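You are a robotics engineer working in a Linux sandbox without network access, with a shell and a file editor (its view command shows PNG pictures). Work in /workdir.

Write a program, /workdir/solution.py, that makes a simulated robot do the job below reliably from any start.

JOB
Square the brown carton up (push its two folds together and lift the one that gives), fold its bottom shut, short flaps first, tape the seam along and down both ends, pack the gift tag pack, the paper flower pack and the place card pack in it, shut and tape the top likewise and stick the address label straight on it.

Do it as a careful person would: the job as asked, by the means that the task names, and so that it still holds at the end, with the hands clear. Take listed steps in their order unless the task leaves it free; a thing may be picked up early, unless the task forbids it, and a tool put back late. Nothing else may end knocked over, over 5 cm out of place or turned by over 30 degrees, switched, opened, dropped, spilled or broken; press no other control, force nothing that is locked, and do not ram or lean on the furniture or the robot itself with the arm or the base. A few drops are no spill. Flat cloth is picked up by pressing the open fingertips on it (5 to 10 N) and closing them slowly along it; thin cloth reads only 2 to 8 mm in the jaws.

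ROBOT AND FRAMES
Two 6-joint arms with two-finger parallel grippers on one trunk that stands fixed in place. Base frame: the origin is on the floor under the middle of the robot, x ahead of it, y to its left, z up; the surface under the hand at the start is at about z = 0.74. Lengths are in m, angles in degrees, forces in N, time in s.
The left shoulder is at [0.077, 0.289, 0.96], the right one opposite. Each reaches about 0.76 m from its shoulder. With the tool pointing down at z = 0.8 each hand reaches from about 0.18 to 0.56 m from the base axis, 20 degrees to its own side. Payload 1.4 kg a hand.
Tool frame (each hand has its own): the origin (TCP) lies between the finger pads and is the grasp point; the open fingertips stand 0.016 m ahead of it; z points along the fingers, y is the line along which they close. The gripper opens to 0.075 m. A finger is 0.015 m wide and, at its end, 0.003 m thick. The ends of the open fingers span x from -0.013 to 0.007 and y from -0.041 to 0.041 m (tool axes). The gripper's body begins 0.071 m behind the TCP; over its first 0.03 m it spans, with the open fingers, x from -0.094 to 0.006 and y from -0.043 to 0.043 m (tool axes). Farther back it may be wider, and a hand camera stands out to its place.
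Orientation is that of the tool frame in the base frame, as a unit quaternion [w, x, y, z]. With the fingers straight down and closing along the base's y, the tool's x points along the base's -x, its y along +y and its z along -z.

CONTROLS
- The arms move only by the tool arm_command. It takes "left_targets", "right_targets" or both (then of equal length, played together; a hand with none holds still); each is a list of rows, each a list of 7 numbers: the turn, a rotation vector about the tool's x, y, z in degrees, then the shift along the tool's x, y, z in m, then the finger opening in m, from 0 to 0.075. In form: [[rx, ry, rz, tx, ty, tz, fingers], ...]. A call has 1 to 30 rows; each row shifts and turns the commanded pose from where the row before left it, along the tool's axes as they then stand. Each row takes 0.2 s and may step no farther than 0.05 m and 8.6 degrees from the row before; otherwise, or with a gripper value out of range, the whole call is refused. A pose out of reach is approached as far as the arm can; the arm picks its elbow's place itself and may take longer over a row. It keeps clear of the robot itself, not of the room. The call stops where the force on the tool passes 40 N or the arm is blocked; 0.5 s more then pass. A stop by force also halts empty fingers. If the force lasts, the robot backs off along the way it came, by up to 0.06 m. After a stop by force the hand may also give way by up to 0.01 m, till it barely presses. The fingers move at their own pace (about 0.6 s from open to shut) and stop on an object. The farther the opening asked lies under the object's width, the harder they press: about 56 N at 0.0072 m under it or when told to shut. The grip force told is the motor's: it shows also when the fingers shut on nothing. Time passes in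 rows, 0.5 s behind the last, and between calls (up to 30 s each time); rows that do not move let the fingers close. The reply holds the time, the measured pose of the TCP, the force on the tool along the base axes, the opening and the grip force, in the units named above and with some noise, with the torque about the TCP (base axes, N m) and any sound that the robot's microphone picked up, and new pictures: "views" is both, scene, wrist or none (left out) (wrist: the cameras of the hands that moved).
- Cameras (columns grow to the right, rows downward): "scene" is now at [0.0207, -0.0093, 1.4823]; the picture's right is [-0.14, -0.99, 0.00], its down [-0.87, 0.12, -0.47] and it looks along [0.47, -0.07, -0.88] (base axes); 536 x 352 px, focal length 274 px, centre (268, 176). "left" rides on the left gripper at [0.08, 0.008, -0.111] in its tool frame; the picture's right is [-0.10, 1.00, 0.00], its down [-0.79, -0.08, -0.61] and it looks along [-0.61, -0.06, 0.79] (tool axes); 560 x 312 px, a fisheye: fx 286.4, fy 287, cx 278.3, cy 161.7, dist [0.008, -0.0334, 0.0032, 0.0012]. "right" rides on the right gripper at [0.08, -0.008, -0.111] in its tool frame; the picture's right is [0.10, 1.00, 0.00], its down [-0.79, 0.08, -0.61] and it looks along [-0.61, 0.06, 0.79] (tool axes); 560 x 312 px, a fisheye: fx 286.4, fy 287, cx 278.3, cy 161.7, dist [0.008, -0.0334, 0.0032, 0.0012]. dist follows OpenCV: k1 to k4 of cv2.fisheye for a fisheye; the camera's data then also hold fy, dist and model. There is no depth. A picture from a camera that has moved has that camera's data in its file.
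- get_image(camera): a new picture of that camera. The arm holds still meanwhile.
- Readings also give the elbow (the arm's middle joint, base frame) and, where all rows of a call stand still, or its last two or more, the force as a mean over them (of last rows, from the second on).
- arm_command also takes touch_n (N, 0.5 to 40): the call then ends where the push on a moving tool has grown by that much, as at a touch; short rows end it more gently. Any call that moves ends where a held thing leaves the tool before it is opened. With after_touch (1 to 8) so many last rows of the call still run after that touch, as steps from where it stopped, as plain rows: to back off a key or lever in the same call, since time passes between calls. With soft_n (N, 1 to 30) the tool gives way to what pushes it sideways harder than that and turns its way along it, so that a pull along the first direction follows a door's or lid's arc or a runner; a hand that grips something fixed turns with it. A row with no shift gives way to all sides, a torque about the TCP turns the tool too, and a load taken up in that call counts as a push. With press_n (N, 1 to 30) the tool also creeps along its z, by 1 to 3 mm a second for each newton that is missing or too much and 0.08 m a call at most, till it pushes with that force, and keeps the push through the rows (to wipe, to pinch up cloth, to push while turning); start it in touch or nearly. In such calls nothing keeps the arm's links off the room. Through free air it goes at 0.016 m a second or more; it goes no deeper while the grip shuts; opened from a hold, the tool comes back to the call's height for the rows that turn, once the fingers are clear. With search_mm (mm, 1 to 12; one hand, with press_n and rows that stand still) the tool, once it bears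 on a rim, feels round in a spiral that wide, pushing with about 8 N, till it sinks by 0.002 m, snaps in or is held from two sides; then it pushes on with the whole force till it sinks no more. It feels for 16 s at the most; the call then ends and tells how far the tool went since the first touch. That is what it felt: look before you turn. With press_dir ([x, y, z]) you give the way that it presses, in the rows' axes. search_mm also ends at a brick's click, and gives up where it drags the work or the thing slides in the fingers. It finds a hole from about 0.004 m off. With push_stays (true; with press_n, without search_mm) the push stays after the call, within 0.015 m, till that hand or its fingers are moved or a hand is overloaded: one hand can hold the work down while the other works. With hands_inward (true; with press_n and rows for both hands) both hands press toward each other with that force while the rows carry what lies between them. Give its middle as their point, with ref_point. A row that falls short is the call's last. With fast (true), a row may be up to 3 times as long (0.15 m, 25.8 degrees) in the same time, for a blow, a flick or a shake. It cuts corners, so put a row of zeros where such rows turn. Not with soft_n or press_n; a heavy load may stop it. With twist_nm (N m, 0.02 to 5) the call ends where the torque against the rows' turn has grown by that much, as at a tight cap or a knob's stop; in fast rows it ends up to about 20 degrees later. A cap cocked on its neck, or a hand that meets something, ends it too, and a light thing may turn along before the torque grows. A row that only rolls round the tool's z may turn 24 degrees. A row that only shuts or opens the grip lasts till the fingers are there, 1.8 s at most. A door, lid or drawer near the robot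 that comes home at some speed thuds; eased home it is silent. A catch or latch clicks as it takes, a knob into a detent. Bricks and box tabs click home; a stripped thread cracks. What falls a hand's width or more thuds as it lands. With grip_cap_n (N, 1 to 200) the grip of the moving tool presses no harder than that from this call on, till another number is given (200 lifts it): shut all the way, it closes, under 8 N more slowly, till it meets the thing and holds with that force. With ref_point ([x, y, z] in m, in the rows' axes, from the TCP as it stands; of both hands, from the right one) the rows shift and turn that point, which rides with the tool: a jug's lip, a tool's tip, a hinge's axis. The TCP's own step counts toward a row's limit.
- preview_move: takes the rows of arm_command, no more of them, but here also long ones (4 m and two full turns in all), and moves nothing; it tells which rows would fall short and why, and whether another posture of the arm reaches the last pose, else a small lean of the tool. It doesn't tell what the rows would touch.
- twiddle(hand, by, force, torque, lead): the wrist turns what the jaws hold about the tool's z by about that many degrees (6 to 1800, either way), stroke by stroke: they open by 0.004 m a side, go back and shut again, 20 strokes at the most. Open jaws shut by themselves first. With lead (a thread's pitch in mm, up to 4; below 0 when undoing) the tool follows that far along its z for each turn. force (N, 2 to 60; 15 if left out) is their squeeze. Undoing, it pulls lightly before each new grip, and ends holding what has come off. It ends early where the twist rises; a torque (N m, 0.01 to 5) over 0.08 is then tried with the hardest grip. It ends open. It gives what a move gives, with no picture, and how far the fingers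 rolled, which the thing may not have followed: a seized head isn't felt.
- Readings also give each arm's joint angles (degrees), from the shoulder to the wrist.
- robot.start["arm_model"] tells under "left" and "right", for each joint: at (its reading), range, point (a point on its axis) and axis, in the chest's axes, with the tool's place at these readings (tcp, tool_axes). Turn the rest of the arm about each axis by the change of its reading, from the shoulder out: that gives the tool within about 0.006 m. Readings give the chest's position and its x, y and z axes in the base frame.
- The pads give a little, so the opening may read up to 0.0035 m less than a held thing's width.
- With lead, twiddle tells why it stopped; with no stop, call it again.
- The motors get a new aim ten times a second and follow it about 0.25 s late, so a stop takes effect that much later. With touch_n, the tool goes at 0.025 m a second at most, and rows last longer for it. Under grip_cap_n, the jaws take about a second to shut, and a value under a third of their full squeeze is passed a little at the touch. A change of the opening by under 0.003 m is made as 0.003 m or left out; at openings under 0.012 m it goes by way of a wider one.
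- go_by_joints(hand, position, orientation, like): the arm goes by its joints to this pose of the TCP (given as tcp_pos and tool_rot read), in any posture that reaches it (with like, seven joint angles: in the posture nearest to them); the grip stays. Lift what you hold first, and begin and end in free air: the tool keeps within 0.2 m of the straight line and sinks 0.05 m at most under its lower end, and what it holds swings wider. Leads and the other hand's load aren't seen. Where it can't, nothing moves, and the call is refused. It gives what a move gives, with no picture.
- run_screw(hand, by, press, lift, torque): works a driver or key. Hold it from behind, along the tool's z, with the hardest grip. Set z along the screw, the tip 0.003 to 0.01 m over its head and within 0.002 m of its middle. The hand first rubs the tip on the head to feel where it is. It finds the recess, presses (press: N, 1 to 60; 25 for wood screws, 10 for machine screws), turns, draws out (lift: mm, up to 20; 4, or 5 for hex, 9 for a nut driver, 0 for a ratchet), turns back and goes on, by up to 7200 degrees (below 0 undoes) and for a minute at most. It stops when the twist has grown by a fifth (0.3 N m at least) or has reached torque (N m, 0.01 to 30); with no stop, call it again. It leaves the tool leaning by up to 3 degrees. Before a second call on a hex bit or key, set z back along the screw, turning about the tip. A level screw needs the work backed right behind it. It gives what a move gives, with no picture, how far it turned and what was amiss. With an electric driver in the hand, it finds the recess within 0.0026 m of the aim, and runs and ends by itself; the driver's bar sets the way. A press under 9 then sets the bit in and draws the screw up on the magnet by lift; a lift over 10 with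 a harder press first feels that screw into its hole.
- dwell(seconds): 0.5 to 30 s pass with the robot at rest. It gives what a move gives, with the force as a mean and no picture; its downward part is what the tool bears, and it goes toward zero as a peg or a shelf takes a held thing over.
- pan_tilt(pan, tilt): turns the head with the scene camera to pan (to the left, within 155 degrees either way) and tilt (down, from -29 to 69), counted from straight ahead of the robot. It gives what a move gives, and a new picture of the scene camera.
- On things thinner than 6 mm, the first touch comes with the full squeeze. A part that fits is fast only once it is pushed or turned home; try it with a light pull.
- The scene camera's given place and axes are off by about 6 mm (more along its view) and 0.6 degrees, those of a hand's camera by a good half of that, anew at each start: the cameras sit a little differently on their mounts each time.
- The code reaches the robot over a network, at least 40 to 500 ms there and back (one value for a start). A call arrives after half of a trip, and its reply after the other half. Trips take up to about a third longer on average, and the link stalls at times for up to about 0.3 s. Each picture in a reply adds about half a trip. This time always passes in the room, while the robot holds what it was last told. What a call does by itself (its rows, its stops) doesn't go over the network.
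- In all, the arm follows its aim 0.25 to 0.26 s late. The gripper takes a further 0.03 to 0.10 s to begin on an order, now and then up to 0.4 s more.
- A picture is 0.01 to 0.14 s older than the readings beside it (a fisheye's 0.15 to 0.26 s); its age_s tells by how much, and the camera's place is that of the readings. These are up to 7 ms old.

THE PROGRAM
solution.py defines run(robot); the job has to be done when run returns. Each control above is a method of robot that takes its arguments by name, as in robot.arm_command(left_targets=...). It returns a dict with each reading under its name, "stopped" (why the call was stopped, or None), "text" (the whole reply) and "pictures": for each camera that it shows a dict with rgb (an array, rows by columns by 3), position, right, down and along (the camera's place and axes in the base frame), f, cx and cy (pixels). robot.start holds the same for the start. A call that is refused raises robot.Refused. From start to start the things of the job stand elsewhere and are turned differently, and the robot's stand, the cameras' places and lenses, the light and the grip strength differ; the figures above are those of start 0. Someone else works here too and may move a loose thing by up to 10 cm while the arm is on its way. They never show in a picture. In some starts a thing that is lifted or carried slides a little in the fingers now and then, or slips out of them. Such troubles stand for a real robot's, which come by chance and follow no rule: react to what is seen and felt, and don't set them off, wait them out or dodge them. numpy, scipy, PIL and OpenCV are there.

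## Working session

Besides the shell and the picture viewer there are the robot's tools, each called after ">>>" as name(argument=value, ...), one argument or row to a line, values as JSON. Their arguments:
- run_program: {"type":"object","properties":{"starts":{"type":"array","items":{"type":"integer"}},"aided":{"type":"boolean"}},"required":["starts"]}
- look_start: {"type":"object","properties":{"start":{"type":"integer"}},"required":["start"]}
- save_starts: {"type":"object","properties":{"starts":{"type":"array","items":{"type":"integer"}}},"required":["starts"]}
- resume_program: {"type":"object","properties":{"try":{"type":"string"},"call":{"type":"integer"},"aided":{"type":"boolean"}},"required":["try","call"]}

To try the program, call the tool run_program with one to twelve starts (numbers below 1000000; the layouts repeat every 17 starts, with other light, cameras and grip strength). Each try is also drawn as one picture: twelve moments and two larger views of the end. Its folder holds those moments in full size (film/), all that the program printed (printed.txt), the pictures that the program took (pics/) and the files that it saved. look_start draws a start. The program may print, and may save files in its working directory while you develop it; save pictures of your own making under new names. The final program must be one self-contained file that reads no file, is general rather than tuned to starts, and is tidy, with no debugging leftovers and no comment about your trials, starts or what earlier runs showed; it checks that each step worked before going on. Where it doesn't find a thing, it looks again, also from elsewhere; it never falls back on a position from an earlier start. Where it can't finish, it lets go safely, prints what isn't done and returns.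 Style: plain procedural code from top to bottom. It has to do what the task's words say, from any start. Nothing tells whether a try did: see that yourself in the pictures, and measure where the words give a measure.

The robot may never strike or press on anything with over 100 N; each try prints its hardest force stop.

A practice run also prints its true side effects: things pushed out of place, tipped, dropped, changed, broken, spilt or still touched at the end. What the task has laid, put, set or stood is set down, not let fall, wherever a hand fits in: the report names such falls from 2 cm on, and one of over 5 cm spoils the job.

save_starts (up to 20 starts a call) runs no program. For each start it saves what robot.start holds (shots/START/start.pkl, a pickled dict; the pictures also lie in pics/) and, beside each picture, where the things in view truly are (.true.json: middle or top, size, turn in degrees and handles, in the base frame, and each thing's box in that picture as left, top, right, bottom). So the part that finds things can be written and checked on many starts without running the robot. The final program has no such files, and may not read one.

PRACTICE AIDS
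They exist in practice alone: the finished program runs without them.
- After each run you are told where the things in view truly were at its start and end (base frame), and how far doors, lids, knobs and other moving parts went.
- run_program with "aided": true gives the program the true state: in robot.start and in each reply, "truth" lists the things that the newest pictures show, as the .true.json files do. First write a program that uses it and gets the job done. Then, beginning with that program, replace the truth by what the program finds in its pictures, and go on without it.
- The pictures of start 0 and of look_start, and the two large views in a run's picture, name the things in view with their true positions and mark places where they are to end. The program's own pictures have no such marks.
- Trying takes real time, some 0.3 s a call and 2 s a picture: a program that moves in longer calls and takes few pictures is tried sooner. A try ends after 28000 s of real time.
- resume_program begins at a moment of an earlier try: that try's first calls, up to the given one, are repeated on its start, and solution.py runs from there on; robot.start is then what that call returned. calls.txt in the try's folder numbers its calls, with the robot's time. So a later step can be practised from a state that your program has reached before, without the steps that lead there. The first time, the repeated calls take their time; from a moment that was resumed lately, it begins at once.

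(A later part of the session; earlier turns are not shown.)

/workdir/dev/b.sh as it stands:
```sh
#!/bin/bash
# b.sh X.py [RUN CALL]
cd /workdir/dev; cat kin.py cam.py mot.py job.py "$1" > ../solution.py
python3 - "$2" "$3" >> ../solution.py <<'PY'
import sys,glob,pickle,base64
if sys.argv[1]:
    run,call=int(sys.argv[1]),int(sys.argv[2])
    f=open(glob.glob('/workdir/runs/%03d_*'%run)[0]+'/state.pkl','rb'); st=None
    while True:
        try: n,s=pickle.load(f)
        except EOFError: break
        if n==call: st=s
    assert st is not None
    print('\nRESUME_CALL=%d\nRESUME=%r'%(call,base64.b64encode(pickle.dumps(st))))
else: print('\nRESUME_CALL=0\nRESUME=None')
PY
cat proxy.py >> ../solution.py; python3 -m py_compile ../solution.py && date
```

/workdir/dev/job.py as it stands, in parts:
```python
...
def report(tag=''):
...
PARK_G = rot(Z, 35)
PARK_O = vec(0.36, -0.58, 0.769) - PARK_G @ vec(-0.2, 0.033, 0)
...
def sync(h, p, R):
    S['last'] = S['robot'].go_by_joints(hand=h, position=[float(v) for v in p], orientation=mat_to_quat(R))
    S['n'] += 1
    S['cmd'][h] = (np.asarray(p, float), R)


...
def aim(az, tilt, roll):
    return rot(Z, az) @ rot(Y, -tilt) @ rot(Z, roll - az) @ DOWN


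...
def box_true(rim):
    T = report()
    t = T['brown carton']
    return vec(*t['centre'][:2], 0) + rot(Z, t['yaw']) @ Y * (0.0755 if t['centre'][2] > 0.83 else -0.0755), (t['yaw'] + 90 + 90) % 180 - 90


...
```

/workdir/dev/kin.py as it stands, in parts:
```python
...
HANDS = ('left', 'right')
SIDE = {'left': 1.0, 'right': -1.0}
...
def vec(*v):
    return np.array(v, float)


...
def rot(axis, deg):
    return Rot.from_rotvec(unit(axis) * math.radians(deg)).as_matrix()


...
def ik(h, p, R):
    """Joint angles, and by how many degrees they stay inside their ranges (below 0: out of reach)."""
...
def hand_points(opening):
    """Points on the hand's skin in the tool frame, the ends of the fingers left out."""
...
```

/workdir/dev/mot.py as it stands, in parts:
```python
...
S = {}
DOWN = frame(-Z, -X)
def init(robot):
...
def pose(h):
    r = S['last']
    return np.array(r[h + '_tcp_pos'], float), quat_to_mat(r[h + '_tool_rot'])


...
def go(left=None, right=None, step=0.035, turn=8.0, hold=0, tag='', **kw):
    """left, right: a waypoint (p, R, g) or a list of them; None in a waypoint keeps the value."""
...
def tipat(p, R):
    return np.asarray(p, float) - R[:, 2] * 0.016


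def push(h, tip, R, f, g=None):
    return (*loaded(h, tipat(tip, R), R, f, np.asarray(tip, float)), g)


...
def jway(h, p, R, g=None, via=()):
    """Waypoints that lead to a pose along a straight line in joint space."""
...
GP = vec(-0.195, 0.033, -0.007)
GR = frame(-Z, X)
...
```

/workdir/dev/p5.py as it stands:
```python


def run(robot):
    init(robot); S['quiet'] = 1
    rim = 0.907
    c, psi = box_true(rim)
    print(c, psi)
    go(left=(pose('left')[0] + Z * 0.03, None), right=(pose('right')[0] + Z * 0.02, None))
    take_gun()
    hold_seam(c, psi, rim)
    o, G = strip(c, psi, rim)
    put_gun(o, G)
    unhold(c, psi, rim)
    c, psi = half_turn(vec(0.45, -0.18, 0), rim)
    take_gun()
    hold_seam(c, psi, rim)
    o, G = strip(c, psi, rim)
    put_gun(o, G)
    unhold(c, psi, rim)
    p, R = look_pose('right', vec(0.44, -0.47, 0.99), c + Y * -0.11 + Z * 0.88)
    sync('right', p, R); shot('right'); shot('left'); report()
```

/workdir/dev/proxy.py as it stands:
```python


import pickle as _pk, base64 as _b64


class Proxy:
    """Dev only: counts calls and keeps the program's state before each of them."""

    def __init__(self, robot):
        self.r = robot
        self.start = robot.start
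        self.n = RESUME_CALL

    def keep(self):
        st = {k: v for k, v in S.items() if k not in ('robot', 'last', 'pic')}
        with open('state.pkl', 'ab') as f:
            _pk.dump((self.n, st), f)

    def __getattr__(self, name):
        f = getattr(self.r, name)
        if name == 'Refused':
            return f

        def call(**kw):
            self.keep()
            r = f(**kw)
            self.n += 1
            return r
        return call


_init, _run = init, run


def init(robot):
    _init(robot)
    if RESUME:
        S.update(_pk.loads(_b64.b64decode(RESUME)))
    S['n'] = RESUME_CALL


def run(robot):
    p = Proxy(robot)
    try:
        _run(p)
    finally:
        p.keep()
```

```bash
cd /workdir; ls runs/044_start0 runs/044_start0/film; tail -30 runs/044_start0/printed.txt; cat dev/sph.py | head -80; cat dev/dv.py; cat dev/lay.py
```

```text
runs/044_start0:
calls.txt
film
film.png
log.pkl
pics
printed.txt
solution.py
state.pkl

runs/044_start0/film:
00_281s.png
01_281s.png
02_300s.png
03_300s.png
04_316s.png
05_316s.png
06_338s.png
07_338s.png
08_356s.png
09_356s.png
10_360s.png
11_360s.png
-0.024 [ 0.4278 -0.3264  1.1179] []
-0.019 [ 0.4281 -0.3262  1.1224] []
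-0.014 [ 0.4287 -0.3261  1.1281] []
-0.009 [ 0.4282 -0.3264  1.1329] []
     heard: rip
-0.004 [ 0.4288 -0.3247  1.1441] ['rip']
     heard: rip
-0.035 [ 0.4267 -0.3281  1.1026] ['rip']
-0.05 [ 0.4267 -0.3279  1.0855] []
-0.07 [ 0.426  -0.3269  1.0655] []
     heard: snap
0 0.0219
0 0.0219
1 0.0219
1 0.0219
2 0.0219
2 0.0219
3 0.0219
3 0.0219
4 0.0219
4 0.0219
#162 pic right
look [ 0.3821 -0.3518  0.8761] 17.53182984236659 0.8085279667564933
#168 pic right
exec(open('/workdir/dev/lay.py').read().split("if __name__")[0])
exec(open('/workdir/dev/mot.py').read())
def seg(a,b,r,n): return np.column_stack([np.linspace(a,b,n),np.full(n,r)])
def hand_sph(h,g):
    L=[]
    for s in (1,-1):
        L+=[(-0.001,s*(g/2+0.002),0.010,0.007),(-0.008,s*(g/2+0.004),-0.005,0.012),(-0.014,s*(g/2+0.005),-0.025,0.018),(-0.012,s*(g/2+0.008),-0.05,0.018),(-0.045,s*(g/2+0.008),-0.045,0.018),(-0.08,s*(g/2+0.008),-0.06,0.016)]
    L+=[(x,y,-0.081,0.019) for x in (-0.08,-0.045,-0.01) for y in (-0.028,0,0.028)]
    L+=[(-0.045,0,z,0.03) for z in (-0.115,-0.14,-0.17)]+[(0.03,0,-0.122,0.006),(0.055,0,-0.122,0.006),(0.088,0.008*SIDE[h],-0.121,0.025)]
    return np.array(L)
def arm_sph(h,p,R,g=0.0):
    H=hand_sph(h,g); H[:,:3]=H[:,:3]@R.T+p
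    q,m=ik(h,p,R); _,_,(sh,el,w4,w5)=fk(h,q,True)
    A=rot(Z,-SIDE[h]*q[0]); up=A@rot(Y,q[1]+q[2]+q[3])@-X; fu=A@rot(Y,q[1]+q[2])@-X
    return np.vstack([H,seg(w5+up*0.04,w5+up*0.085,0.035,2),seg(w4,w4,0.048,1),seg(el+fu*0.06,w4,0.036,7),seg(sh,el,0.045,6),seg(el+fu*0.02,el+fu*0.02,0.072,1)]),m,q
GS=np.array([(0,0,z,0.016) for z in (-0.015,0.015)]+[(-0.02,0.012,z,0.016) for z in (-0.015,0.015)]+[(-0.108+0.035*math.cos(a),0.0575+0.035*math.sin(a),0,0.032) for a in np.arange(6)*1.047]+[(x,0.033,0,0.02) for x in (-0.19,-0.22,-0.25,-0.28)])
def gun_sph(o,G):
    H=GS.copy(); H[:,:3]=H[:,:3]@G.T+o; return H
def dist(A,B): return (np.linalg.norm(A[:,None,:3]-B[None,:,:3],axis=2)-A[:,None,3]-B[None,:,3]).min()
def boxd(A,c,R,half):
    e=np.abs((A[:,:3]-c)@R)-half
    return (np.linalg.norm(np.maximum(e,0),axis=1)+np.minimum(e.max(1),0)-A[:,3]).min()
PLATE=(vec(-0.1,0,0.85),np.eye(3),vec(0.25,0.41,0.05))
import json, glob, pickle, os
exec(open('/workdir/dev/kin.py').read()); exec(open('/workdir/dev/cam.py').read())
from PIL import Image
np.set_printoptions(precision=4, suppress=True, linewidth=200)
def rundir(n): return glob.glob('/workdir/runs/%03d_*'%n)[0]
def load(f):
    if not f.endswith('.png'): f+='.png'
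    p=json.load(open(f[:-4]+'.json')); p['position']=np.array(p['position']); p['rgb']=np.asarray(Image.open(f).convert('RGB')); return p
def topdown(pic,x0,x1,y0,y1,z,res=0.0005,grid=0.01):
    xs=np.arange(x1,x0,-res); ys=np.arange(y1,y0,-res)
    P=np.stack(np.meshgrid(xs,ys,indexing='ij')+[np.full((len(xs),len(ys)),z)] if False else [*np.meshgrid(xs,ys,indexing='ij'),np.full((len(xs),len(ys)),z)],-1)
    uv=project(pic,P).astype(np.float32)
    im=cv2.remap(pic['rgb'],uv[...,0],uv[...,1],cv2.INTER_CUBIC)
    im=(np.clip(im/255.,0,1)**0.7*255).astype('uint8')
    if grid:
        for x in np.arange(np.ceil(x0/grid)*grid,x1,grid):
            for y in np.arange(np.ceil(y0/grid)*grid,y1,grid):
                cv2.circle(im,(int(round((y1-y)/res)),int(round((x1-x)/res))),1,(0,255,0),-1)
        for x in np.arange(np.ceil(x0/grid/2)*grid*2,x1,grid*2): cv2.putText(im,'%.2f'%x,(0,int((x1-x)/res)+4),0,0.4,(255,255,0))
        for y in np.arange(np.ceil(y0/grid/2)*grid*2,y1,grid*2): cv2.putText(im,'%.2f'%y,(int((y1-y)/res)-16,10),0,0.35,(255,255,0))
    return im
def save(im,n='a'): Image.fromarray(im).save('/workdir/pics/%s.png'%n)
def readlog(n):
    f=open((rundir(n) if isinstance(n,int) else n)+'/log.pkl','rb'); L=[]
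    while True:
        try: L.append(pickle.load(f))
        except EOFError: return L
exec(open('/workdir/dev/geo.py').read())
def things(s):
    T={}
    for f in glob.glob('/workdir/shots/%d/pics/*.true.json'%s):
        for t in json.load(open(f))['things']: T[t['name']]=t
    for d in glob.glob('/workdir/runs/021_start%d'%s):
        for t in readlog(d)[-1][4]['truth']: T[t['name']]=t
    if 'brown carton' not in T:
        t=T['brown carton inside']; T['brown carton']=dict(centre=list(np.array(t['top'])+rot(Z,t['yaw'])@vec(0,0.04,-0.076)),yaw=t['yaw'])
    return T
def scene(s,withgun=True):
    P={}
    for n,t in things(s).items():
        if 'pack' in n or 'feeder' in n or 'leaflet' in n: P.update(obox('o:'+n[:6],t['centre'],t['size'],t['yaw']))
        if 'gun' in n and withgun: G=rot(Z,t['yaw']); P.update(gun(np.array(t['centre'])+G@vec(0.141,-0.05,0),G))
    return P
if __name__=='__main__':
  ims=[]
  for s in range(17):
    T=things(s); im=np.full((190,300,3),255,np.uint8); k=250
    def px(p): return (int((0.38-p[1])*k),int((0.9-p[0])*k))
    def poly(v,c): cv2.fillConvexPoly(im,cv2.convexHull(np.array([px(p) for p in v])),c)
    for y in np.arange(-0.8,0.4,0.1): cv2.line(im,px((0.2,y)),px((0.9,y)),(225,225,225) if abs(y)>0.01 else (150,150,150))
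    for x in np.arange(0.2,0.9,0.1): cv2.line(im,px((x,-0.8)),px((x,0.4)),(225,225,225) if abs(x-0.4)>0.01 else (150,150,150))
    c=T['brown carton']; R=rot(Z,c['yaw']); poly(boxpts((-0.11,-0.121,0),(0.26,0.121,0))@R.T+c['centre'],(210,170,110))
    for n,v in scene(s).items(): poly(v,(90,120,230) if n[0]=='g' else (60,60,60) if 'label' in n else (200,200,200) if 'carton' in n else (220,80,120))
    cv2.putText(im,str(s),(2,14),0,0.5,(0,0,0)); ims.append(im)
  ims+= [np.zeros_like(im)]*3
  save(np.vstack([np.hstack(ims[i*5:i*5+5]) for i in range(4)]))
```

View /workdir/start0/pics/000_scene.png

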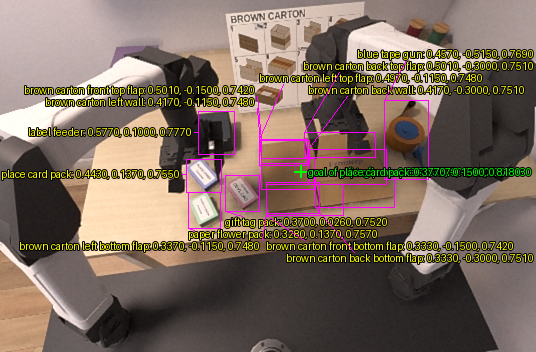

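```bash
cd /workdir/dev; python3 - <<'E'
import re
s=open('p5.py').read()
s=s.replace("""    go(left=(pose('left')[0] + Z * 0.03, None), right=(pose('right')[0] + Z * 0.02, None))
""","""    go(left=(pose('left')[0] + Z * 0.03, None), right=(pose('right')[0] - Y * 0.08, None))
    sync('right', PARK_O + PARK_G @ GP + Z * 0.14, PARK_G @ GR)
""")
open('p5.py','w').write(s)
E
./b.sh p5.py 33 67
```

```text
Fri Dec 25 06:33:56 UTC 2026
```

>>> resume_program(
  try="runs/033_start0",
  call=67,
  aided=true,
)

```text
start 0: the program crashed; ended at 271 s after 70 calls; force stops 0; side effects: none; picture: runs/047_start0/film.png
truly, at the start (base frame, m): brown carton middle [0.417, -0.15, 0.742], turned -90.0 degrees; gift tag pack middle [0.37, 0.026, 0.752], turned 28.0 degrees; brown carton inside top [0.377, -0.15, 0.818], turned -90.0 degrees; paper flower pack middle [0.328, 0.137, 0.757], turned -158.0 degrees; place card pack middle [0.443, 0.137, 0.755], turned -147.0 degrees; address label middle [0.544, 0.1, 0.815], turned -90.0 degrees; brown carton front bottom flap middle [0.333, -0.15, 0.742], turned to 0.0 degrees (shut 90.0, open 0.0); brown carton left bottom flap middle [0.337, -0.115, 0.748], turned to 0.0 degrees (shut 90.0, open 0.0); brown carton back bottom flap middle [0.333, -0.3, 0.751], turned to 0.0 degrees (shut 90.0, open 0.0); brown carton left wall middle [0.417, -0.115, 0.748], turned to 2.0 degrees (shut 90.0, open 0.0); brown carton back wall middle [0.417, -0.3, 0.751], turned to 178.0 degrees (shut 90.0, open 0.0); brown carton front top flap middle [0.501, -0.15, 0.742], turned to 0.0 degrees (shut 90.0, open 0.0); brown carton left top flap middle [0.497, -0.115, 0.748], turned to 0.0 degrees (shut 90.0,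 open 0.0); brown carton back top flap middle [0.501, -0.3, 0.751], turned to 0.0 degrees (shut 90.0, open 0.0); label feeder middle [0.577, 0.1, 0.777], turned -90.0 degrees; blue tape gun middle [0.457, -0.515, 0.769], turned 0.0 degrees
truly, at the end (base frame, m): brown carton middle [0.469, -0.123, 0.861], turned 112.0 degrees; gift tag pack middle [0.37, 0.027, 0.752], turned 28.0 degrees; brown carton inside top [0.398, -0.151, 0.901], turned 112.0 degrees; paper flower pack middle [0.328, 0.137, 0.757], turned -158.0 degrees; place card pack middle [0.443, 0.137, 0.755], turned -147.0 degrees; address label middle [0.544, 0.1, 0.815], turned -90.0 degrees; brown carton right bottom flap middle [0.368, -0.08, 0.903], turned to 90.6 degrees (shut 90.0, open 0.0); brown carton back bottom flap middle [0.36, -0.159, 0.907], turned to 90.3 degrees (shut 90.0, open 0.0); brown carton front bottom flap middle [0.434, -0.137, 0.907], turned to 90.4 degrees (shut 90.0, open 0.0); brown carton right wall middle [0.355, -0.044, 0.861], turned to 87.4 degrees (shut 90.0, open 0.0); blue tape gun middle [0.405, -0.523, 0.769], turned 34.0 degrees; brown carton back wall middle [0.324, -0.174, 0.861], turned to 92.6 degrees (shut 90.0, open 0.0); brown carton right top flap middle [0.356, -0.044, 0.781], turned to -0.0 degrees (shut 90.0, open 0.0); brown carton back top flap middle [0.327, -0.172, 0.778], turned to 4.7 degrees (shut 90.0, open 0.0); brown carton front top flap middle [0.469, -0.123, 0.778], turned to -0.1 degrees (shut 90.0, open 0.0); brown carton left top flap middle [0.438, -0.252, 0.781], turned to 0.1 degrees (shut 90.0, open 0.0)
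truly, parts that move: brown carton front bottom flap turns from 90 (shut) to 0 (open) degrees: 0 at the start, -5.3 to 90.4 on the way, 90.4 at the end; brown carton left bottom flap turns from 90 (shut) to 0 (open) degrees: 0 at the start, 0 to 152.9 on the way, 92.7 at the end; brown carton back bottom flap turns from 90 (shut) to 0 (open) degrees: 0 at the start, -29.9 to 90.3 on the way, 90.3 at the end; brown carton left wall turns from 90 (shut) to 0 (open) degrees: 2 at the start, 2 to 135 on the way, 87.4 at the end; brown carton back wall turns from 90 (shut) to 0 (open) degrees: 178 at the start, 45 to 178 on the way, 92.6 at the end; brown carton front top flap turns from 90 (shut) to 0 (open) degrees: 0 at the start, -9.3 to 4.5 on the way, -0.1 at the end; brown carton left top flap turns from 90 (shut) to 0 (open) degrees: 0 at the start, 0 to 0.1 on the way, 0.1 at the end; brown carton back top flap turns from 90 (shut) to 0 (open) degrees: 0 at the start, 0 to 16 on the way, 4.7 at the end
 lT -0 []
#103 pic scene
     wall [87.4] [0.442, -0.098, 0.861] 174.0 90 in [0.434, -0.175, 0.901] bB 90 fB 90 lB 93 rB 91 bT 3 fT 1 lT 0 []
#106 pic scene
     wall [87.4] [0.47, -0.145, 0.861] 109.0 90 in [0.397, -0.169, 0.901] bB 90 fB 90 lB 93 rB 91 fT 1 lT 0 rT -0 []
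(0.0, 0.05) read s 0.000 z 0.064 v 0.000 [ 1.2  1.2 -4.2] []
#116 pic left
     heard: rip
(0.0, -0.008) read s 0.002 z 0.031 v 0.019 [ 0.1 -0.4  3.8] ['rip']
off [-0.0001 -0.      0.0162]
     heard: rip
(0.025, 0.0125) read s 0.026 z 0.029 v 0.000 [ 0.4 -1.2  2.7] ['rip']
#119 pic left
     heard: rip
(-0.05, 0.0125) read s -0.037 z 0.025 v -0.006 [-1.2  1.5  1.1] ['rip']
     heard: rip
(-0.11, 0.0125) read s -0.095 z 0.023 v -0.004 [-3.   2.5  0.3] ['rip']
#122 pic left
     heard: rip
(-0.135, 0.0125) read s -0.120 z 0.022 v -0.005 [-2.   1.1  1.1] ['rip']
(-0.14700000000000002, 0.0125) read s -0.140 z 0.015 v -0.007 [-1.7  0.1 -4. ] []
(-0.159, 0.0125) read s -0.152 z 0.010 v -0.010 [-3.1  2.1 -6.3] []
(-0.14, -0.025) read s -0.143 z -0.008 v 0.007 [ 0.1 -0.7 -2. ] []
     heard: rip
(-0.1225, -0.025) read s -0.110 z -0.011 v -0.006 [ 3.8 -5.  -3.9] ['rip']
(-0.1225, -0.06) read s -0.110 z -0.046 v -0.002 [ 1.1 -3.8 -1.5] []
(-0.1225, -0.01) read s -0.110 z 0.007 v 0.001 [ 2.4 -4.5 -6.6] []
(-0.1225, 0.02) read s -0.080 z 0.037 v -0.009 [ 0.1 -1.  -5.9] []
     heard: snap
(-0.23, 0.05) read s -0.232 z 0.069 v 0.005 [-2.9  2.5 -6.4] ['snap']
look [ 0.3744 -0.371   0.9216] -6.497207989311406 0.879076151065725
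Traceback (most recent call last):
  File "solution.py", line 784, in run
    _run(p)
    ~~~~^^^
  File "solution.py", line 736, in run
    sync('right', p, R); shot('right'); shot('left'); report()
    ~~~~^^^^^^^^^^^^^^^
  File "solution.py", line 589, in sync
    S['last'] = S['robot'].go_by_joints(hand=h, position=[float(v) for v in p], orientation=mat_to_quat(R))
                ~~~~~~~~~~~~~~~~~~~~~~~^^^^^^^^^^^^^^^^^^^^^^^^^^^^^^^^^^^^^^^^^^^^^^^^^^^^^^^^^^^^^^^^^^^^
  File "solution.py", line 765, in call
    r = f(**kw)
Refused: it found no way there; nothing moved
```

```bash
cd /workdir; cat runs/047_start0/printed.txt | head -60; ls runs/047_start0/film; python3 dev/v.py 47 3 0.9 l0 l1 l2 l3 l4 l5
```

```text
#68 pic scene
     wall [87.4] [0.377, -0.125, 0.861] -92.0 90 in [0.454, -0.127, 0.901] bB 53 fB 53 lB 93 rB 90 bT 4 fT 2 lT -0 []
[ 0.4525 -0.1276  0.    ] -2.0
(0.0, 0.05) read s 0.003 z 0.065 v 0.003 [-2.6 -2.2 -7.6] []
#80 pic left
     heard: rip
(0.0, -0.008) read s 0.012 z 0.029 v 0.011 [ 0.4 -0.6 -2.1] ['rip']
off [-0.0034  0.0001  0.0134]
     heard: rip
(0.025, 0.0125) read s 0.019 z 0.025 v -0.005 [-1.5 -2.4  4.1] ['rip']
#83 pic left
     heard: rip
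(-0.05, 0.0125) read s -0.043 z 0.025 v -0.002 [0.1 0.9 2.1] ['rip']
     heard: rip
(-0.11, 0.0125) read s -0.102 z 0.024 v -0.000 [-2.6  1.5  0.7] ['rip']
#86 pic left
     heard: snap
(-0.135, 0.0125) read s -0.138 z -0.004 v -0.025 [ 0.3 -0.6 -7.3] ['snap']
(-0.14, -0.025) read s -0.140 z -0.008 v 0.005 [-0.1  0.7 -2.3] []
     heard: rip
(-0.1225, -0.025) read s -0.119 z -0.005 v 0.003 [ 1.2 -5.7 -3.4] ['rip']
     heard: rip
(-0.1225, -0.06) read s -0.115 z -0.048 v -0.005 [-0.4 -3.4 -1.7] ['rip']
     heard: rip
(-0.1225, -0.01) read s -0.113 z 0.010 v -0.000 [ 0.6 -4.2 -6.6] ['rip']
(-0.1225, 0.02) read s -0.082 z 0.050 v -0.003 [-1.  -0.6 -6.1] []
     heard: snap
(-0.23, 0.05) read s -0.229 z 0.064 v -0.003 [-2.3  1.6 -4.9] ['snap']
#99 pic scene
     wall [87.4] [0.379, -0.111, 0.861] -92.0 90 in [0.456, -0.114, 0.901] bB 90 fB 90 lB 93 rB 91 bT 4 fT 1 lT -0 []
#103 pic scene
     wall [87.4] [0.442, -0.098, 0.861] 174.0 90 in [0.434, -0.175, 0.901] bB 90 fB 90 lB 93 rB 91 bT 3 fT 1 lT 0 []
#106 pic scene
     wall [87.4] [0.47, -0.145, 0.861] 109.0 90 in [0.397, -0.169, 0.901] bB 90 fB 90 lB 93 rB 91 fT 1 lT 0 rT -0 []
(0.0, 0.05) read s 0.000 z 0.064 v 0.000 [ 1.2  1.2 -4.2] []
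#116 pic left
     heard: rip
(0.0, -0.008) read s 0.002 z 0.031 v 0.019 [ 0.1 -0.4  3.8] ['rip']
off [-0.0001 -0.      0.0162]
     heard: rip
(0.025, 0.0125) read s 0.026 z 0.029 v 0.000 [ 0.4 -1.2  2.7] ['rip']
#119 pic left
     heard: rip
(-0.05, 0.0125) read s -0.037 z 0.025 v -0.006 [-1.2  1.5  1.1] ['rip']
     heard: rip
(-0.11, 0.0125) read s -0.095 z 0.023 v -0.004 [-3.   2.5  0.3] ['rip']
#122 pic left
     heard: rip
(-0.135, 0.0125) read s -0.120 z 0.022 v -0.005 [-2.   1.1  1.1] ['rip']
(-0.14700000000000002, 0.0125) read s -0.140 z 0.015 v -0.007 [-1.7  0.1 -4. ] []
(-0.159, 0.0125) read s -0.152 z 0.010 v -0.010 [-3.1  2.1 -6.3] []
(-0.14, -0.025) read s -0.143 z -0.008 v 0.007 [ 0.1 -0.7 -2. ] []
     heard: rip
(-0.1225, -0.025) read s -0.110 z -0.011 v -0.006 [ 3.8 -5.  -3.9] ['rip']
(-0.1225, -0.06) read s -0.110 z -0.046 v -0.002 [ 1.1 -3.8 -1.5] []
(-0.1225, -0.01) read s -0.110 z 0.007 v 0.001 [ 2.4 -4.5 -6.6] []
(-0.1225, 0.02) read s -0.080 z 0.037 v -0.009 [ 0.1 -1.  -5.9] []
     heard: snap
(-0.23, 0.05) read s -0.232 z 0.069 v 0.005 [-2.9  2.5 -6.4] ['snap']
look [ 0.3744 -0.371   0.9216] -6.497207989311406 0.879076151065725
00_0s.png
01_20s.png
02_41s.png
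03_64s.png
04_83s.png
05_105s.png
06_139s.png
07_161s.png
08_192s.png
09_207s.png
10_241s.png
11_271s.png
/workdir/runs/047_start0 10 (1512, 560)
```

View /workdir/runs/047_start0/film.png

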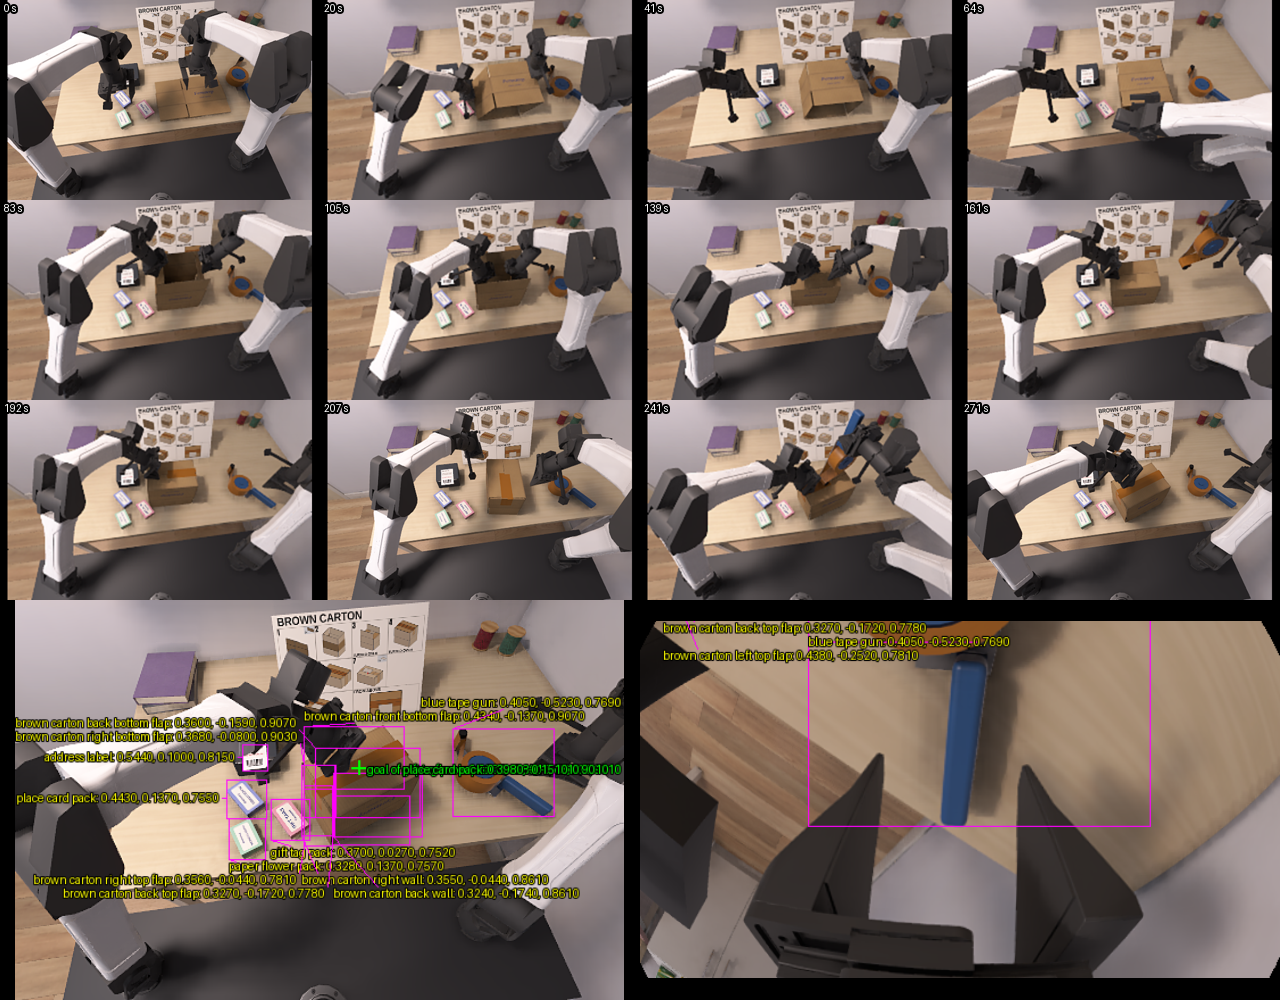

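View /workdir/pics/a.png

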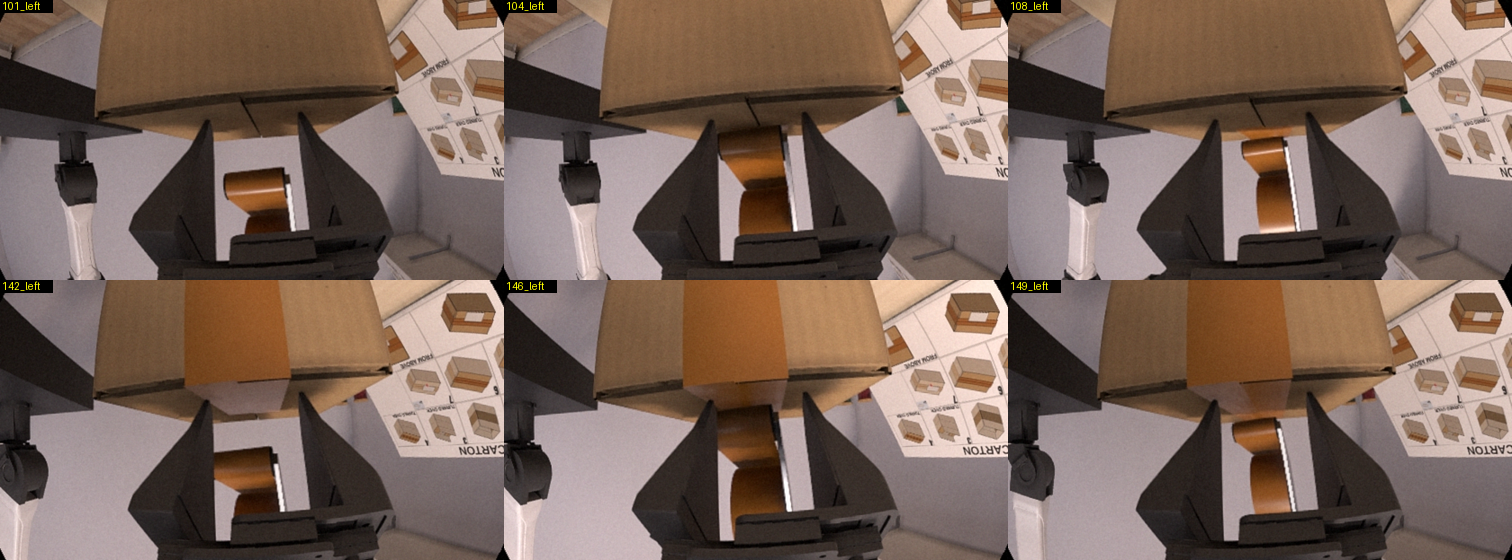

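```bash
cd /workdir; for d in runs/021_start*; do stat -c '%y %n' $d/printed.txt $d/film.png $d/solution.py $d/log.pkl; tail -1 $d/calls.txt | cut -c1-80; done; stat -c '%y %n' runs/020_start0/film.png runs/022_start0/solution.py; ls -la --time-style=full-iso runs/021_start5/pics | head
```

```text
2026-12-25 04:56:32.377934413 +0000 runs/021_start1/printed.txt
1970-01-01 00:00:00.000000000 +0000 runs/021_start1/film.png
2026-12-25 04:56:31.749199763 +0000 runs/021_start1/solution.py
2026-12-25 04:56:42.557200218 +0000 runs/021_start1/log.pkl
2 6.1 s pan_tilt
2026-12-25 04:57:15.655395877 +0000 runs/021_start5/printed.txt
1970-01-01 00:00:00.000000000 +0000 runs/021_start5/film.png
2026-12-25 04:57:15.109283557 +0000 runs/021_start5/solution.py
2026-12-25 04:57:21.545201863 +0000 runs/021_start5/log.pkl
2 5.4 s pan_tilt
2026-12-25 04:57:17.753194208 +0000 runs/021_start6/printed.txt
1970-01-01 00:00:00.000000000 +0000 runs/021_start6/film.png
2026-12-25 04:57:17.234206177 +0000 runs/021_start6/solution.py
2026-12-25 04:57:25.109202013 +0000 runs/021_start6/log.pkl
2 6.3 s pan_tilt
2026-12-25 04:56:39.471522077 +0000 runs/021_start7/printed.txt
1970-01-01 00:00:00.000000000 +0000 runs/021_start7/film.png
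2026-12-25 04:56:38.841200062 +0000 runs/021_start7/solution.py
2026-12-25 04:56:49.237200500 +0000 runs/021_start7/log.pkl
2 6.5 s pan_tilt
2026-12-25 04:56:37.465200004 +0000 runs/021_start8/printed.txt
1970-01-01 00:00:00.000000000 +0000 runs/021_start8/film.png
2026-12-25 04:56:36.247765141 +0000 runs/021_start8/solution.py
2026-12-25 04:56:45.017200322 +0000 runs/021_start8/log.pkl
2 5.4 s pan_tilt
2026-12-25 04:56:33.773199848 +0000 runs/021_start9/printed.txt
1970-01-01 00:00:00.000000000 +0000 runs/021_start9/film.png
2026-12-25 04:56:33.153772868 +0000 runs/021_start9/solution.py
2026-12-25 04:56:44.305200292 +0000 runs/021_start9/log.pkl
2 6.6 s pan_tilt
1970-01-01 00:00:00.000000000 +0000 runs/020_start0/film.png
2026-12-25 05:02:16.755007741 +0000 runs/022_start0/solution.py
total 1016
drwxr-xr-x 2 agent agent   4096 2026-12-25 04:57:21.523338395 +0000 .
drwxr-xr-x 4 agent agent   4096 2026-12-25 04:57:28.885202172 +0000 ..
-rw-r--r-- 1 agent agent    273 1970-01-01 00:00:00.000000000 +0000 000_left.json
-rw-r--r-- 1 agent agent 235308 1970-01-01 00:00:00.000000000 +0000 000_left.png
-rw-r--r-- 1 agent agent    273 1970-01-01 00:00:00.000000000 +0000 000_right.json
-rw-r--r-- 1 agent agent 250432 1970-01-01 00:00:00.000000000 +0000 000_right.png
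-rw-r--r-- 1 agent agent    195 1970-01-01 00:00:00.000000000 +0000 000_scene.json
-rw-r--r-- 1 agent agent 257463 1970-01-01 00:00:00.000000000 +0000 000_scene.png
-rw-r--r-- 1 agent agent    197 1970-01-01 00:00:00.000000000 +0000 002_scene.json
```

```bash
cd /workdir; cat > dev/f1.py <<'E'
exec(open('/workdir/dev/sph.py').read())
from scipy.optimize import differential_evolution
def poses(h,d,flip,v):
    cx,cy,p0,p1,p2,b0,b1,b2=v
    s=SIDE[h]; out=[]
    for k in np.linspace(0,1,9):
        psi=np.interp(k,[0,.5,1],[p0,p1,p2]); b=np.interp(k,[0,.5,1],[b0,b1,b2])
        z=np.interp(k,[0,.125,.8,1],[0.842,0.885,0.885,0.805])
        B=rot(Z,psi)@rot(Y,d*180*k)
        R=B@rot(X,-s*(90-b))@rot(Z,flip*90)@DOWN
        tip=vec(cx,cy,z)+B@Y*s*0.111
        out.append((tipat(tip,R),R,B,vec(cx,cy,z)))
    return out
def score(h,d,flip,v,show=False):
    worst=99; 
    for p,R,B,c in poses(h,d,flip,v):
        q,m=ik(h,p,R)
        H=hand_points(0.06)@R.T+p
        low=(H[:,2].min()-0.78)*1000
        wall=(((H-c)@B@Y*SIDE[h])[14:].min()-0.111-0.005)*1000
        if show: print(q.round(0),round(m),round(low),round(wall))
        worst=min(worst,m,low+5,wall+5)
    return worst
if __name__=='__main__':
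  for h in HANDS:
    for d in (1,-1):
        for flip in (1,-1):
            r=differential_evolution(lambda v:-score(h,d,flip,v)+0.01*np.abs(v[2:5]).sum()+0.02*abs(v[6]),[(0.38,0.48),(-0.25,-0.12),(-25,25),(-40,40),(-25,25),(0,45),(-45,45),(-45,0)],maxiter=25,popsize=8,seed=1,polish=False)
            print(h,d,flip,round(score(h,d,flip,r.x),1),r.x.round(2))
E
time python3 dev/f1.py
```

```text
left 1 1 -1.3 [  0.45  -0.14 -12.89 -16.19 -10.23  34.42 -14.83 -39.29]
left 1 -1 14.0 [  0.39  -0.2   18.61 -14.42 -24.57  25.41 -10.18 -40.94]
left -1 1 6.5 [  0.45  -0.18 -18.78  -4.72   8.94  34.32  -0.07 -32.74]
left -1 -1 0.6 [  0.45  -0.15  13.89 -12.86 -15.73  32.06  15.05 -38.39]
right 1 1 -3.1 [  0.48  -0.13 -18.24 -25.12 -12.98  36.59   0.31 -36.51]
right 1 -1 -3.0 [  0.39  -0.18 -15.15 -30.42 -21.58  22.34   0.51 -40.3 ]
right -1 1 -4.2 [  0.4   -0.16 -22.22 -31.77   1.56  37.65  -6.04 -38.95]
right -1 -1 -3.2 [  0.47  -0.13  -1.11 -22.79 -23.53  27.91   0.48 -39.75]
real	0m32.070s
user	0m31.252s
sys	0m0.208s
```

```bash
cd /workdir; cat > dev/f2.py <<'E'
exec(open('/workdir/dev/f1.py').read().split("if __name__=='__main__':\n  for h")[0])
for v in ([0.42,-0.2,0,-5,-10,30,0,-38],[0.42,-0.2,0,0,0,30,-10,-38],[0.42,-0.2,0,-10,-20,28,-10,-40]):
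    print(v); score('left',1,-1,v,True)
for v in ([0.42,-0.2,0,0,0,33,0,-33],):
    print(v); score('left',-1,1,v,True)
for az,t in ((42,34),(55,40),(60,45),(70,35),(50,50)):
    R=aim=rot(Z,az)@rot(Y,-t)@rot(Z,-az)@DOWN
    for roll in (0,45,90):
        R=rot(Z,az)@rot(Y,-t)@rot(Z,roll-az)@DOWN
        o=[]
        for z in (0.805,0.885):
            tip=vec(0.42,-0.311,z); p=tipat(tip,R); q,m=ik('right',p,R); H=hand_points(0)@R.T+p
            o+=[round(m),round((-0.311-H[14:,1].max())*1000),round((H[:,2].min()-0.74)*1000)]
        print(az,t,roll,o,q.round(0))
E
python3 dev/f2.py
```

```text
[0.42, -0.2, 0, -5, -10, 30, 0, -38]
[ 35.  38. 101.  -4.  45. -35.] 37 31 4
[ 30.  42.  88.   7.  28. -20.] 20 49 12
[ 28.  50.  87. -10.  18.  10.] 10 40 20
[ 26.  57.  92. -49.  16.  58.] 8 51 27
[ 26.  62.  95. -67.  21.  90.] 13 50 33
[ 27.  58. 103. -63.  30. 106.] 9 23 40
[ 28.  50. 108. -45.  36. 114.] 1 22 40
[ 28.  48. 104. -18.  40. 119.] -4 15 36
[ 29.  56.  86.  16.  42. 119.] -4 3 25
[0.42, -0.2, 0, 0, 0, 30, -10, -38]
[ 35.  38. 101.  -4.  45. -35.] 37 31 4
[ 30.  40.  95.  -4.  29. -14.] 21 43 15
[ 28.  48. 100. -38.  22.  27.] 14 31 24
[ 27.  55. 105. -70.  27.  68.] 17 44 33
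[ 28.  55. 112. -77.  38.  90.] 10 50 41
[ 30.  50. 118. -70.  46. 105.] 10 29 41
[ 31.  42. 121. -52.  51. 118.] -3 29 38
[ 32.  41. 117. -31.  51. 129.] -14 20 35
[ 31.  48. 105.  -7.  48. 135.] -20 3 25
[0.42, -0.2, 0, -10, -20, 28, -10, -40]
[ 35.  38. 103.  -8.  43. -34.] 35 26 6
[ 29.  43.  92.  -2.  26. -16.] 18 40 16
[ 27.  51.  92. -31.  17.  24.] 9 29 25
[ 26.  60.  93. -64.  19.  68.] 11 44 33
[ 26.  61.  97. -68.  26.  90.] 18 50 41
[ 27.  56. 101. -54.  31. 100.] 15 29 41
[ 27.  50. 100. -27.  34. 105.] 10 31 38
[ 27.  53.  87.   6.  37. 105.] 10 22 34
[ 28.  69.  56.  46.  41. 102.] 13 8 19
[0.42, -0.2, 0, 0, 0, 33, 0, -33]
[ 30.  44. 108. -10.  44. 137.] -22 29 34
[ 31.  40. 117. -35.  46. 131.] -16 37 38
[ 30.  48. 117. -58.  43. 121.] -6 19 41
[ 28.  56. 111. -71.  36. 108.] 7 23 39
[ 27.  58. 103. -71.  27.  90.] 16 50 33
[ 27.  55.  98. -53.  19.  59.] 11 51 26
[ 28.  48.  90. -12.  20.  11.] 12 42 18
[ 31.  45.  89.   5.  30. -21.] 22 25 10
[ 36.  42. 100.  -5.  47. -37.] 39 2 1
42 34 0 [49, -8, 80, 49, -8, 160] [-14.  12. 114.  34.  62.  -9.]
42 34 45 [44, -55, 83, 51, -55, 163] [-10.   7. 119.  32.  64. -49.]
42 34 90 [22, -59, 80, 22, -59, 160] [ -8.   1. 127.  29.  65. -93.]
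55 40 0 [44, 8, 78, 43, 8, 158] [-19.  18. 108.  40.  52. -14.]
55 40 45 [45, -33, 80, 45, -33, 160] [-15.  12. 114.  38.  53. -54.]
55 40 90 [17, -40, 78, 17, -40, 158] [-14.   5. 123.  35.  53. -98.]
60 45 0 [38, 17, 75, 38, 17, 155] [-21.  22. 106.  43.  46. -17.]
60 45 45 [38, -19, 74, 38, -19, 154] [-18.  15. 112.  41.  46. -58.]
60 45 90 [13, -27, 76, 13, -27, 156] [ -17.    8.  121.   38.   46. -102.]
70 35 0 [42, 10, 80, 27, 10, 160] [-17.  27.  94.  56.  55. -16.]
70 35 45 [45, -34, 81, 28, -34, 161] [-14.  21. 100.  55.  55. -57.]
70 35 90 [14, -36, 81, 14, -36, 161] [ -13.   14.  109.   52.   55. -101.]
50 50 0 [35, 16, 73, 35, 16, 153] [-22.  15. 118.  27.  43. -14.]
50 50 45 [36, -20, 61, 36, -20, 141] [-19.   8. 124.  25.  44. -54.]
50 50 90 [18, -32, 70, 18, -32, 150] [-18.   2. 133.  21.  45. -97.]
```

```bash
cd /workdir; cat > dev/f3.py <<'E'
exec(open('/workdir/dev/sph.py').read())
from scipy.optimize import differential_evolution
def poses(v,cx,cy,psi):
    ph,b0,b1,b2=v
    for k in np.linspace(0,1,9):
        b=np.interp(k,[0,.5,1],[b0,b1,b2])
        z=np.interp(k,[0,.125,.8,1],[0.845,0.885,0.885,0.802])
        B=rot(Z,psi)@rot(Y,180*k+ph)
        R=B@rot(X,b-90)@rot(Z,-90)@DOWN
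        tip=vec(cx,cy,z)+B@Y*0.111
        yield (tipat(tip,R),R,B,vec(cx,cy,z))
def score(v,show=False):
    worst=99
    for cs in [(0.42,-0.2,0)]+([] if show else [(0.45,-0.17,-5),(0.40,-0.17,5)]):
      for p,R,B,c in poses(v,*cs):
        q,m=ik('left',p,R)
        H=hand_points(0.05)@R.T+p
        low=(H[:,2].min()-0.78)*1000
        wall=(((H-c)@B@Y)[14:].min()-0.111-0.005)*1000
        if show: print(q.round(0),round(m),round(low),round(wall))
        worst=min(worst,m,low+12,wall+8)
    return worst
r=differential_evolution(lambda v:-score(v)+0.05*abs(v[0]),[(-50,0),(0,45),(-45,45),(-45,0)],maxiter=25,popsize=8,seed=1,polish=False)
print(r.x,score(r.x)); score(r.x,True)
E
python3 dev/f3.py; tail -5 runs/047_start0/calls.txt
```

```text
[-44.154   23.5603   5.751  -44.9777] -5.693041326091901
[ 40.  37. 128. -55.  59. -57.] 32 15 11
[ 36.  30. 119. -34.  46. -41.] 38 41 16
[ 32.  35. 111. -29.  34. -22.] 26 33 20
[ 29.  42. 106. -37.  27.   4.] 19 21 24
[ 28.  49. 104. -53.  24.  37.] 16 25 28
[ 28.  56. 110. -80.  35.  72.] 7 39 38
[ 31.  53. 120. -82.  50.  91.] 5 54 40
[ 35.  49. 126. -72.  65. 104.] 11 14 34
[ 38.  46. 125. -49.  75. 117.] -2 -18 6
132 264.2 s arm_command
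133 265.8 s arm_command
134 267.2 s arm_command
135 268.6 s arm_command
136 270.6 s arm_command
```

```bash
cd /workdir; cat >> dev/job.py <<'E'


def flip(c0, psi0, c1, F=10):
    RR = aim(60, 45, 0)

    def way(c, psi, z, th, b, out, f):
        B = rot(Z, psi) @ rot(Y, th - 12)
        u = B @ Y
        R = B @ rot(X, b - 90) @ rot(Z, -90) @ DOWN
        edge = R[:, 0] * (0.005 if b > 5 else -0.007 if b < -5 else 0)
        return {'left': push('left', c + Z * z + u * (0.111 + out) - edge, R, -u * f + Z * 0.06 * f, 0.05),
                'right': push('right', c + Z * z - u * (0.113 + out), RR, u * f + Z * 0.06 * f, 0.0)}

    def run(ways, **kw):
        go(**{h: [w[h] for w in ways] for h in HANDS}, **kw)
    w = way(c0, psi0, 0.93, 0, 30, 0.04, 0)
    go(**{h: jway(h, *w[h]) for h in HANDS}, turn=8.5, step=0.045)
    run([way(c0, psi0, 0.847, 0, 28, 0.025, 0)], step=0.025)
    run([way(c0, psi0, 0.847, 0, 28, 0.0, 1), way(c0, psi0, 0.847, 0, 28, 0.0, F)], step=0.01)
    report('clasped')
    ways = [way(c0, psi0, 0.87, 0, 28, 0, F)]
    for k in np.linspace(0, 1, 13)[1:]:
        ways.append(way(c0 + (c1 - c0) * min(1, 2 * k), np.interp(k, [0, 0.5, 1], [psi0, -10, -20]), np.interp(k, [0, 0.15, 0.6, 1], [0.87, 0.895, 0.895, 0.83]),
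                        180 * k, np.interp(k, [0, 0.5, 1], [28, -5, -40]), 0, F))
    run(ways[:7], step=0.015, turn=6)
    report('half')
    run(ways[7:], step=0.015, turn=6)
    report('turned')
    run([way(c1, -20, 0.796, 180, -40, 0, F)], step=0.008)
    report('down')
    run([way(c1, -20, 0.80, 180, -40, 0, 0), way(c1, -20, 0.81, 180, -40, 0.025, 0), way(c1, -20, 0.93, 180, -40, 0.04, 0)], step=0.015)
    report('free')
E
cat > dev/q1.py <<'E'


def run(robot):
    init(robot); S['quiet'] = 0
    rim = 0.907
    c, psi = box_true(rim)
    print(c, psi)
    flip(c, psi, vec(0.41, -0.21, 0))
E
dev/b.sh q1.py 47 136
```

```text
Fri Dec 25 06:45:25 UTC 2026
```

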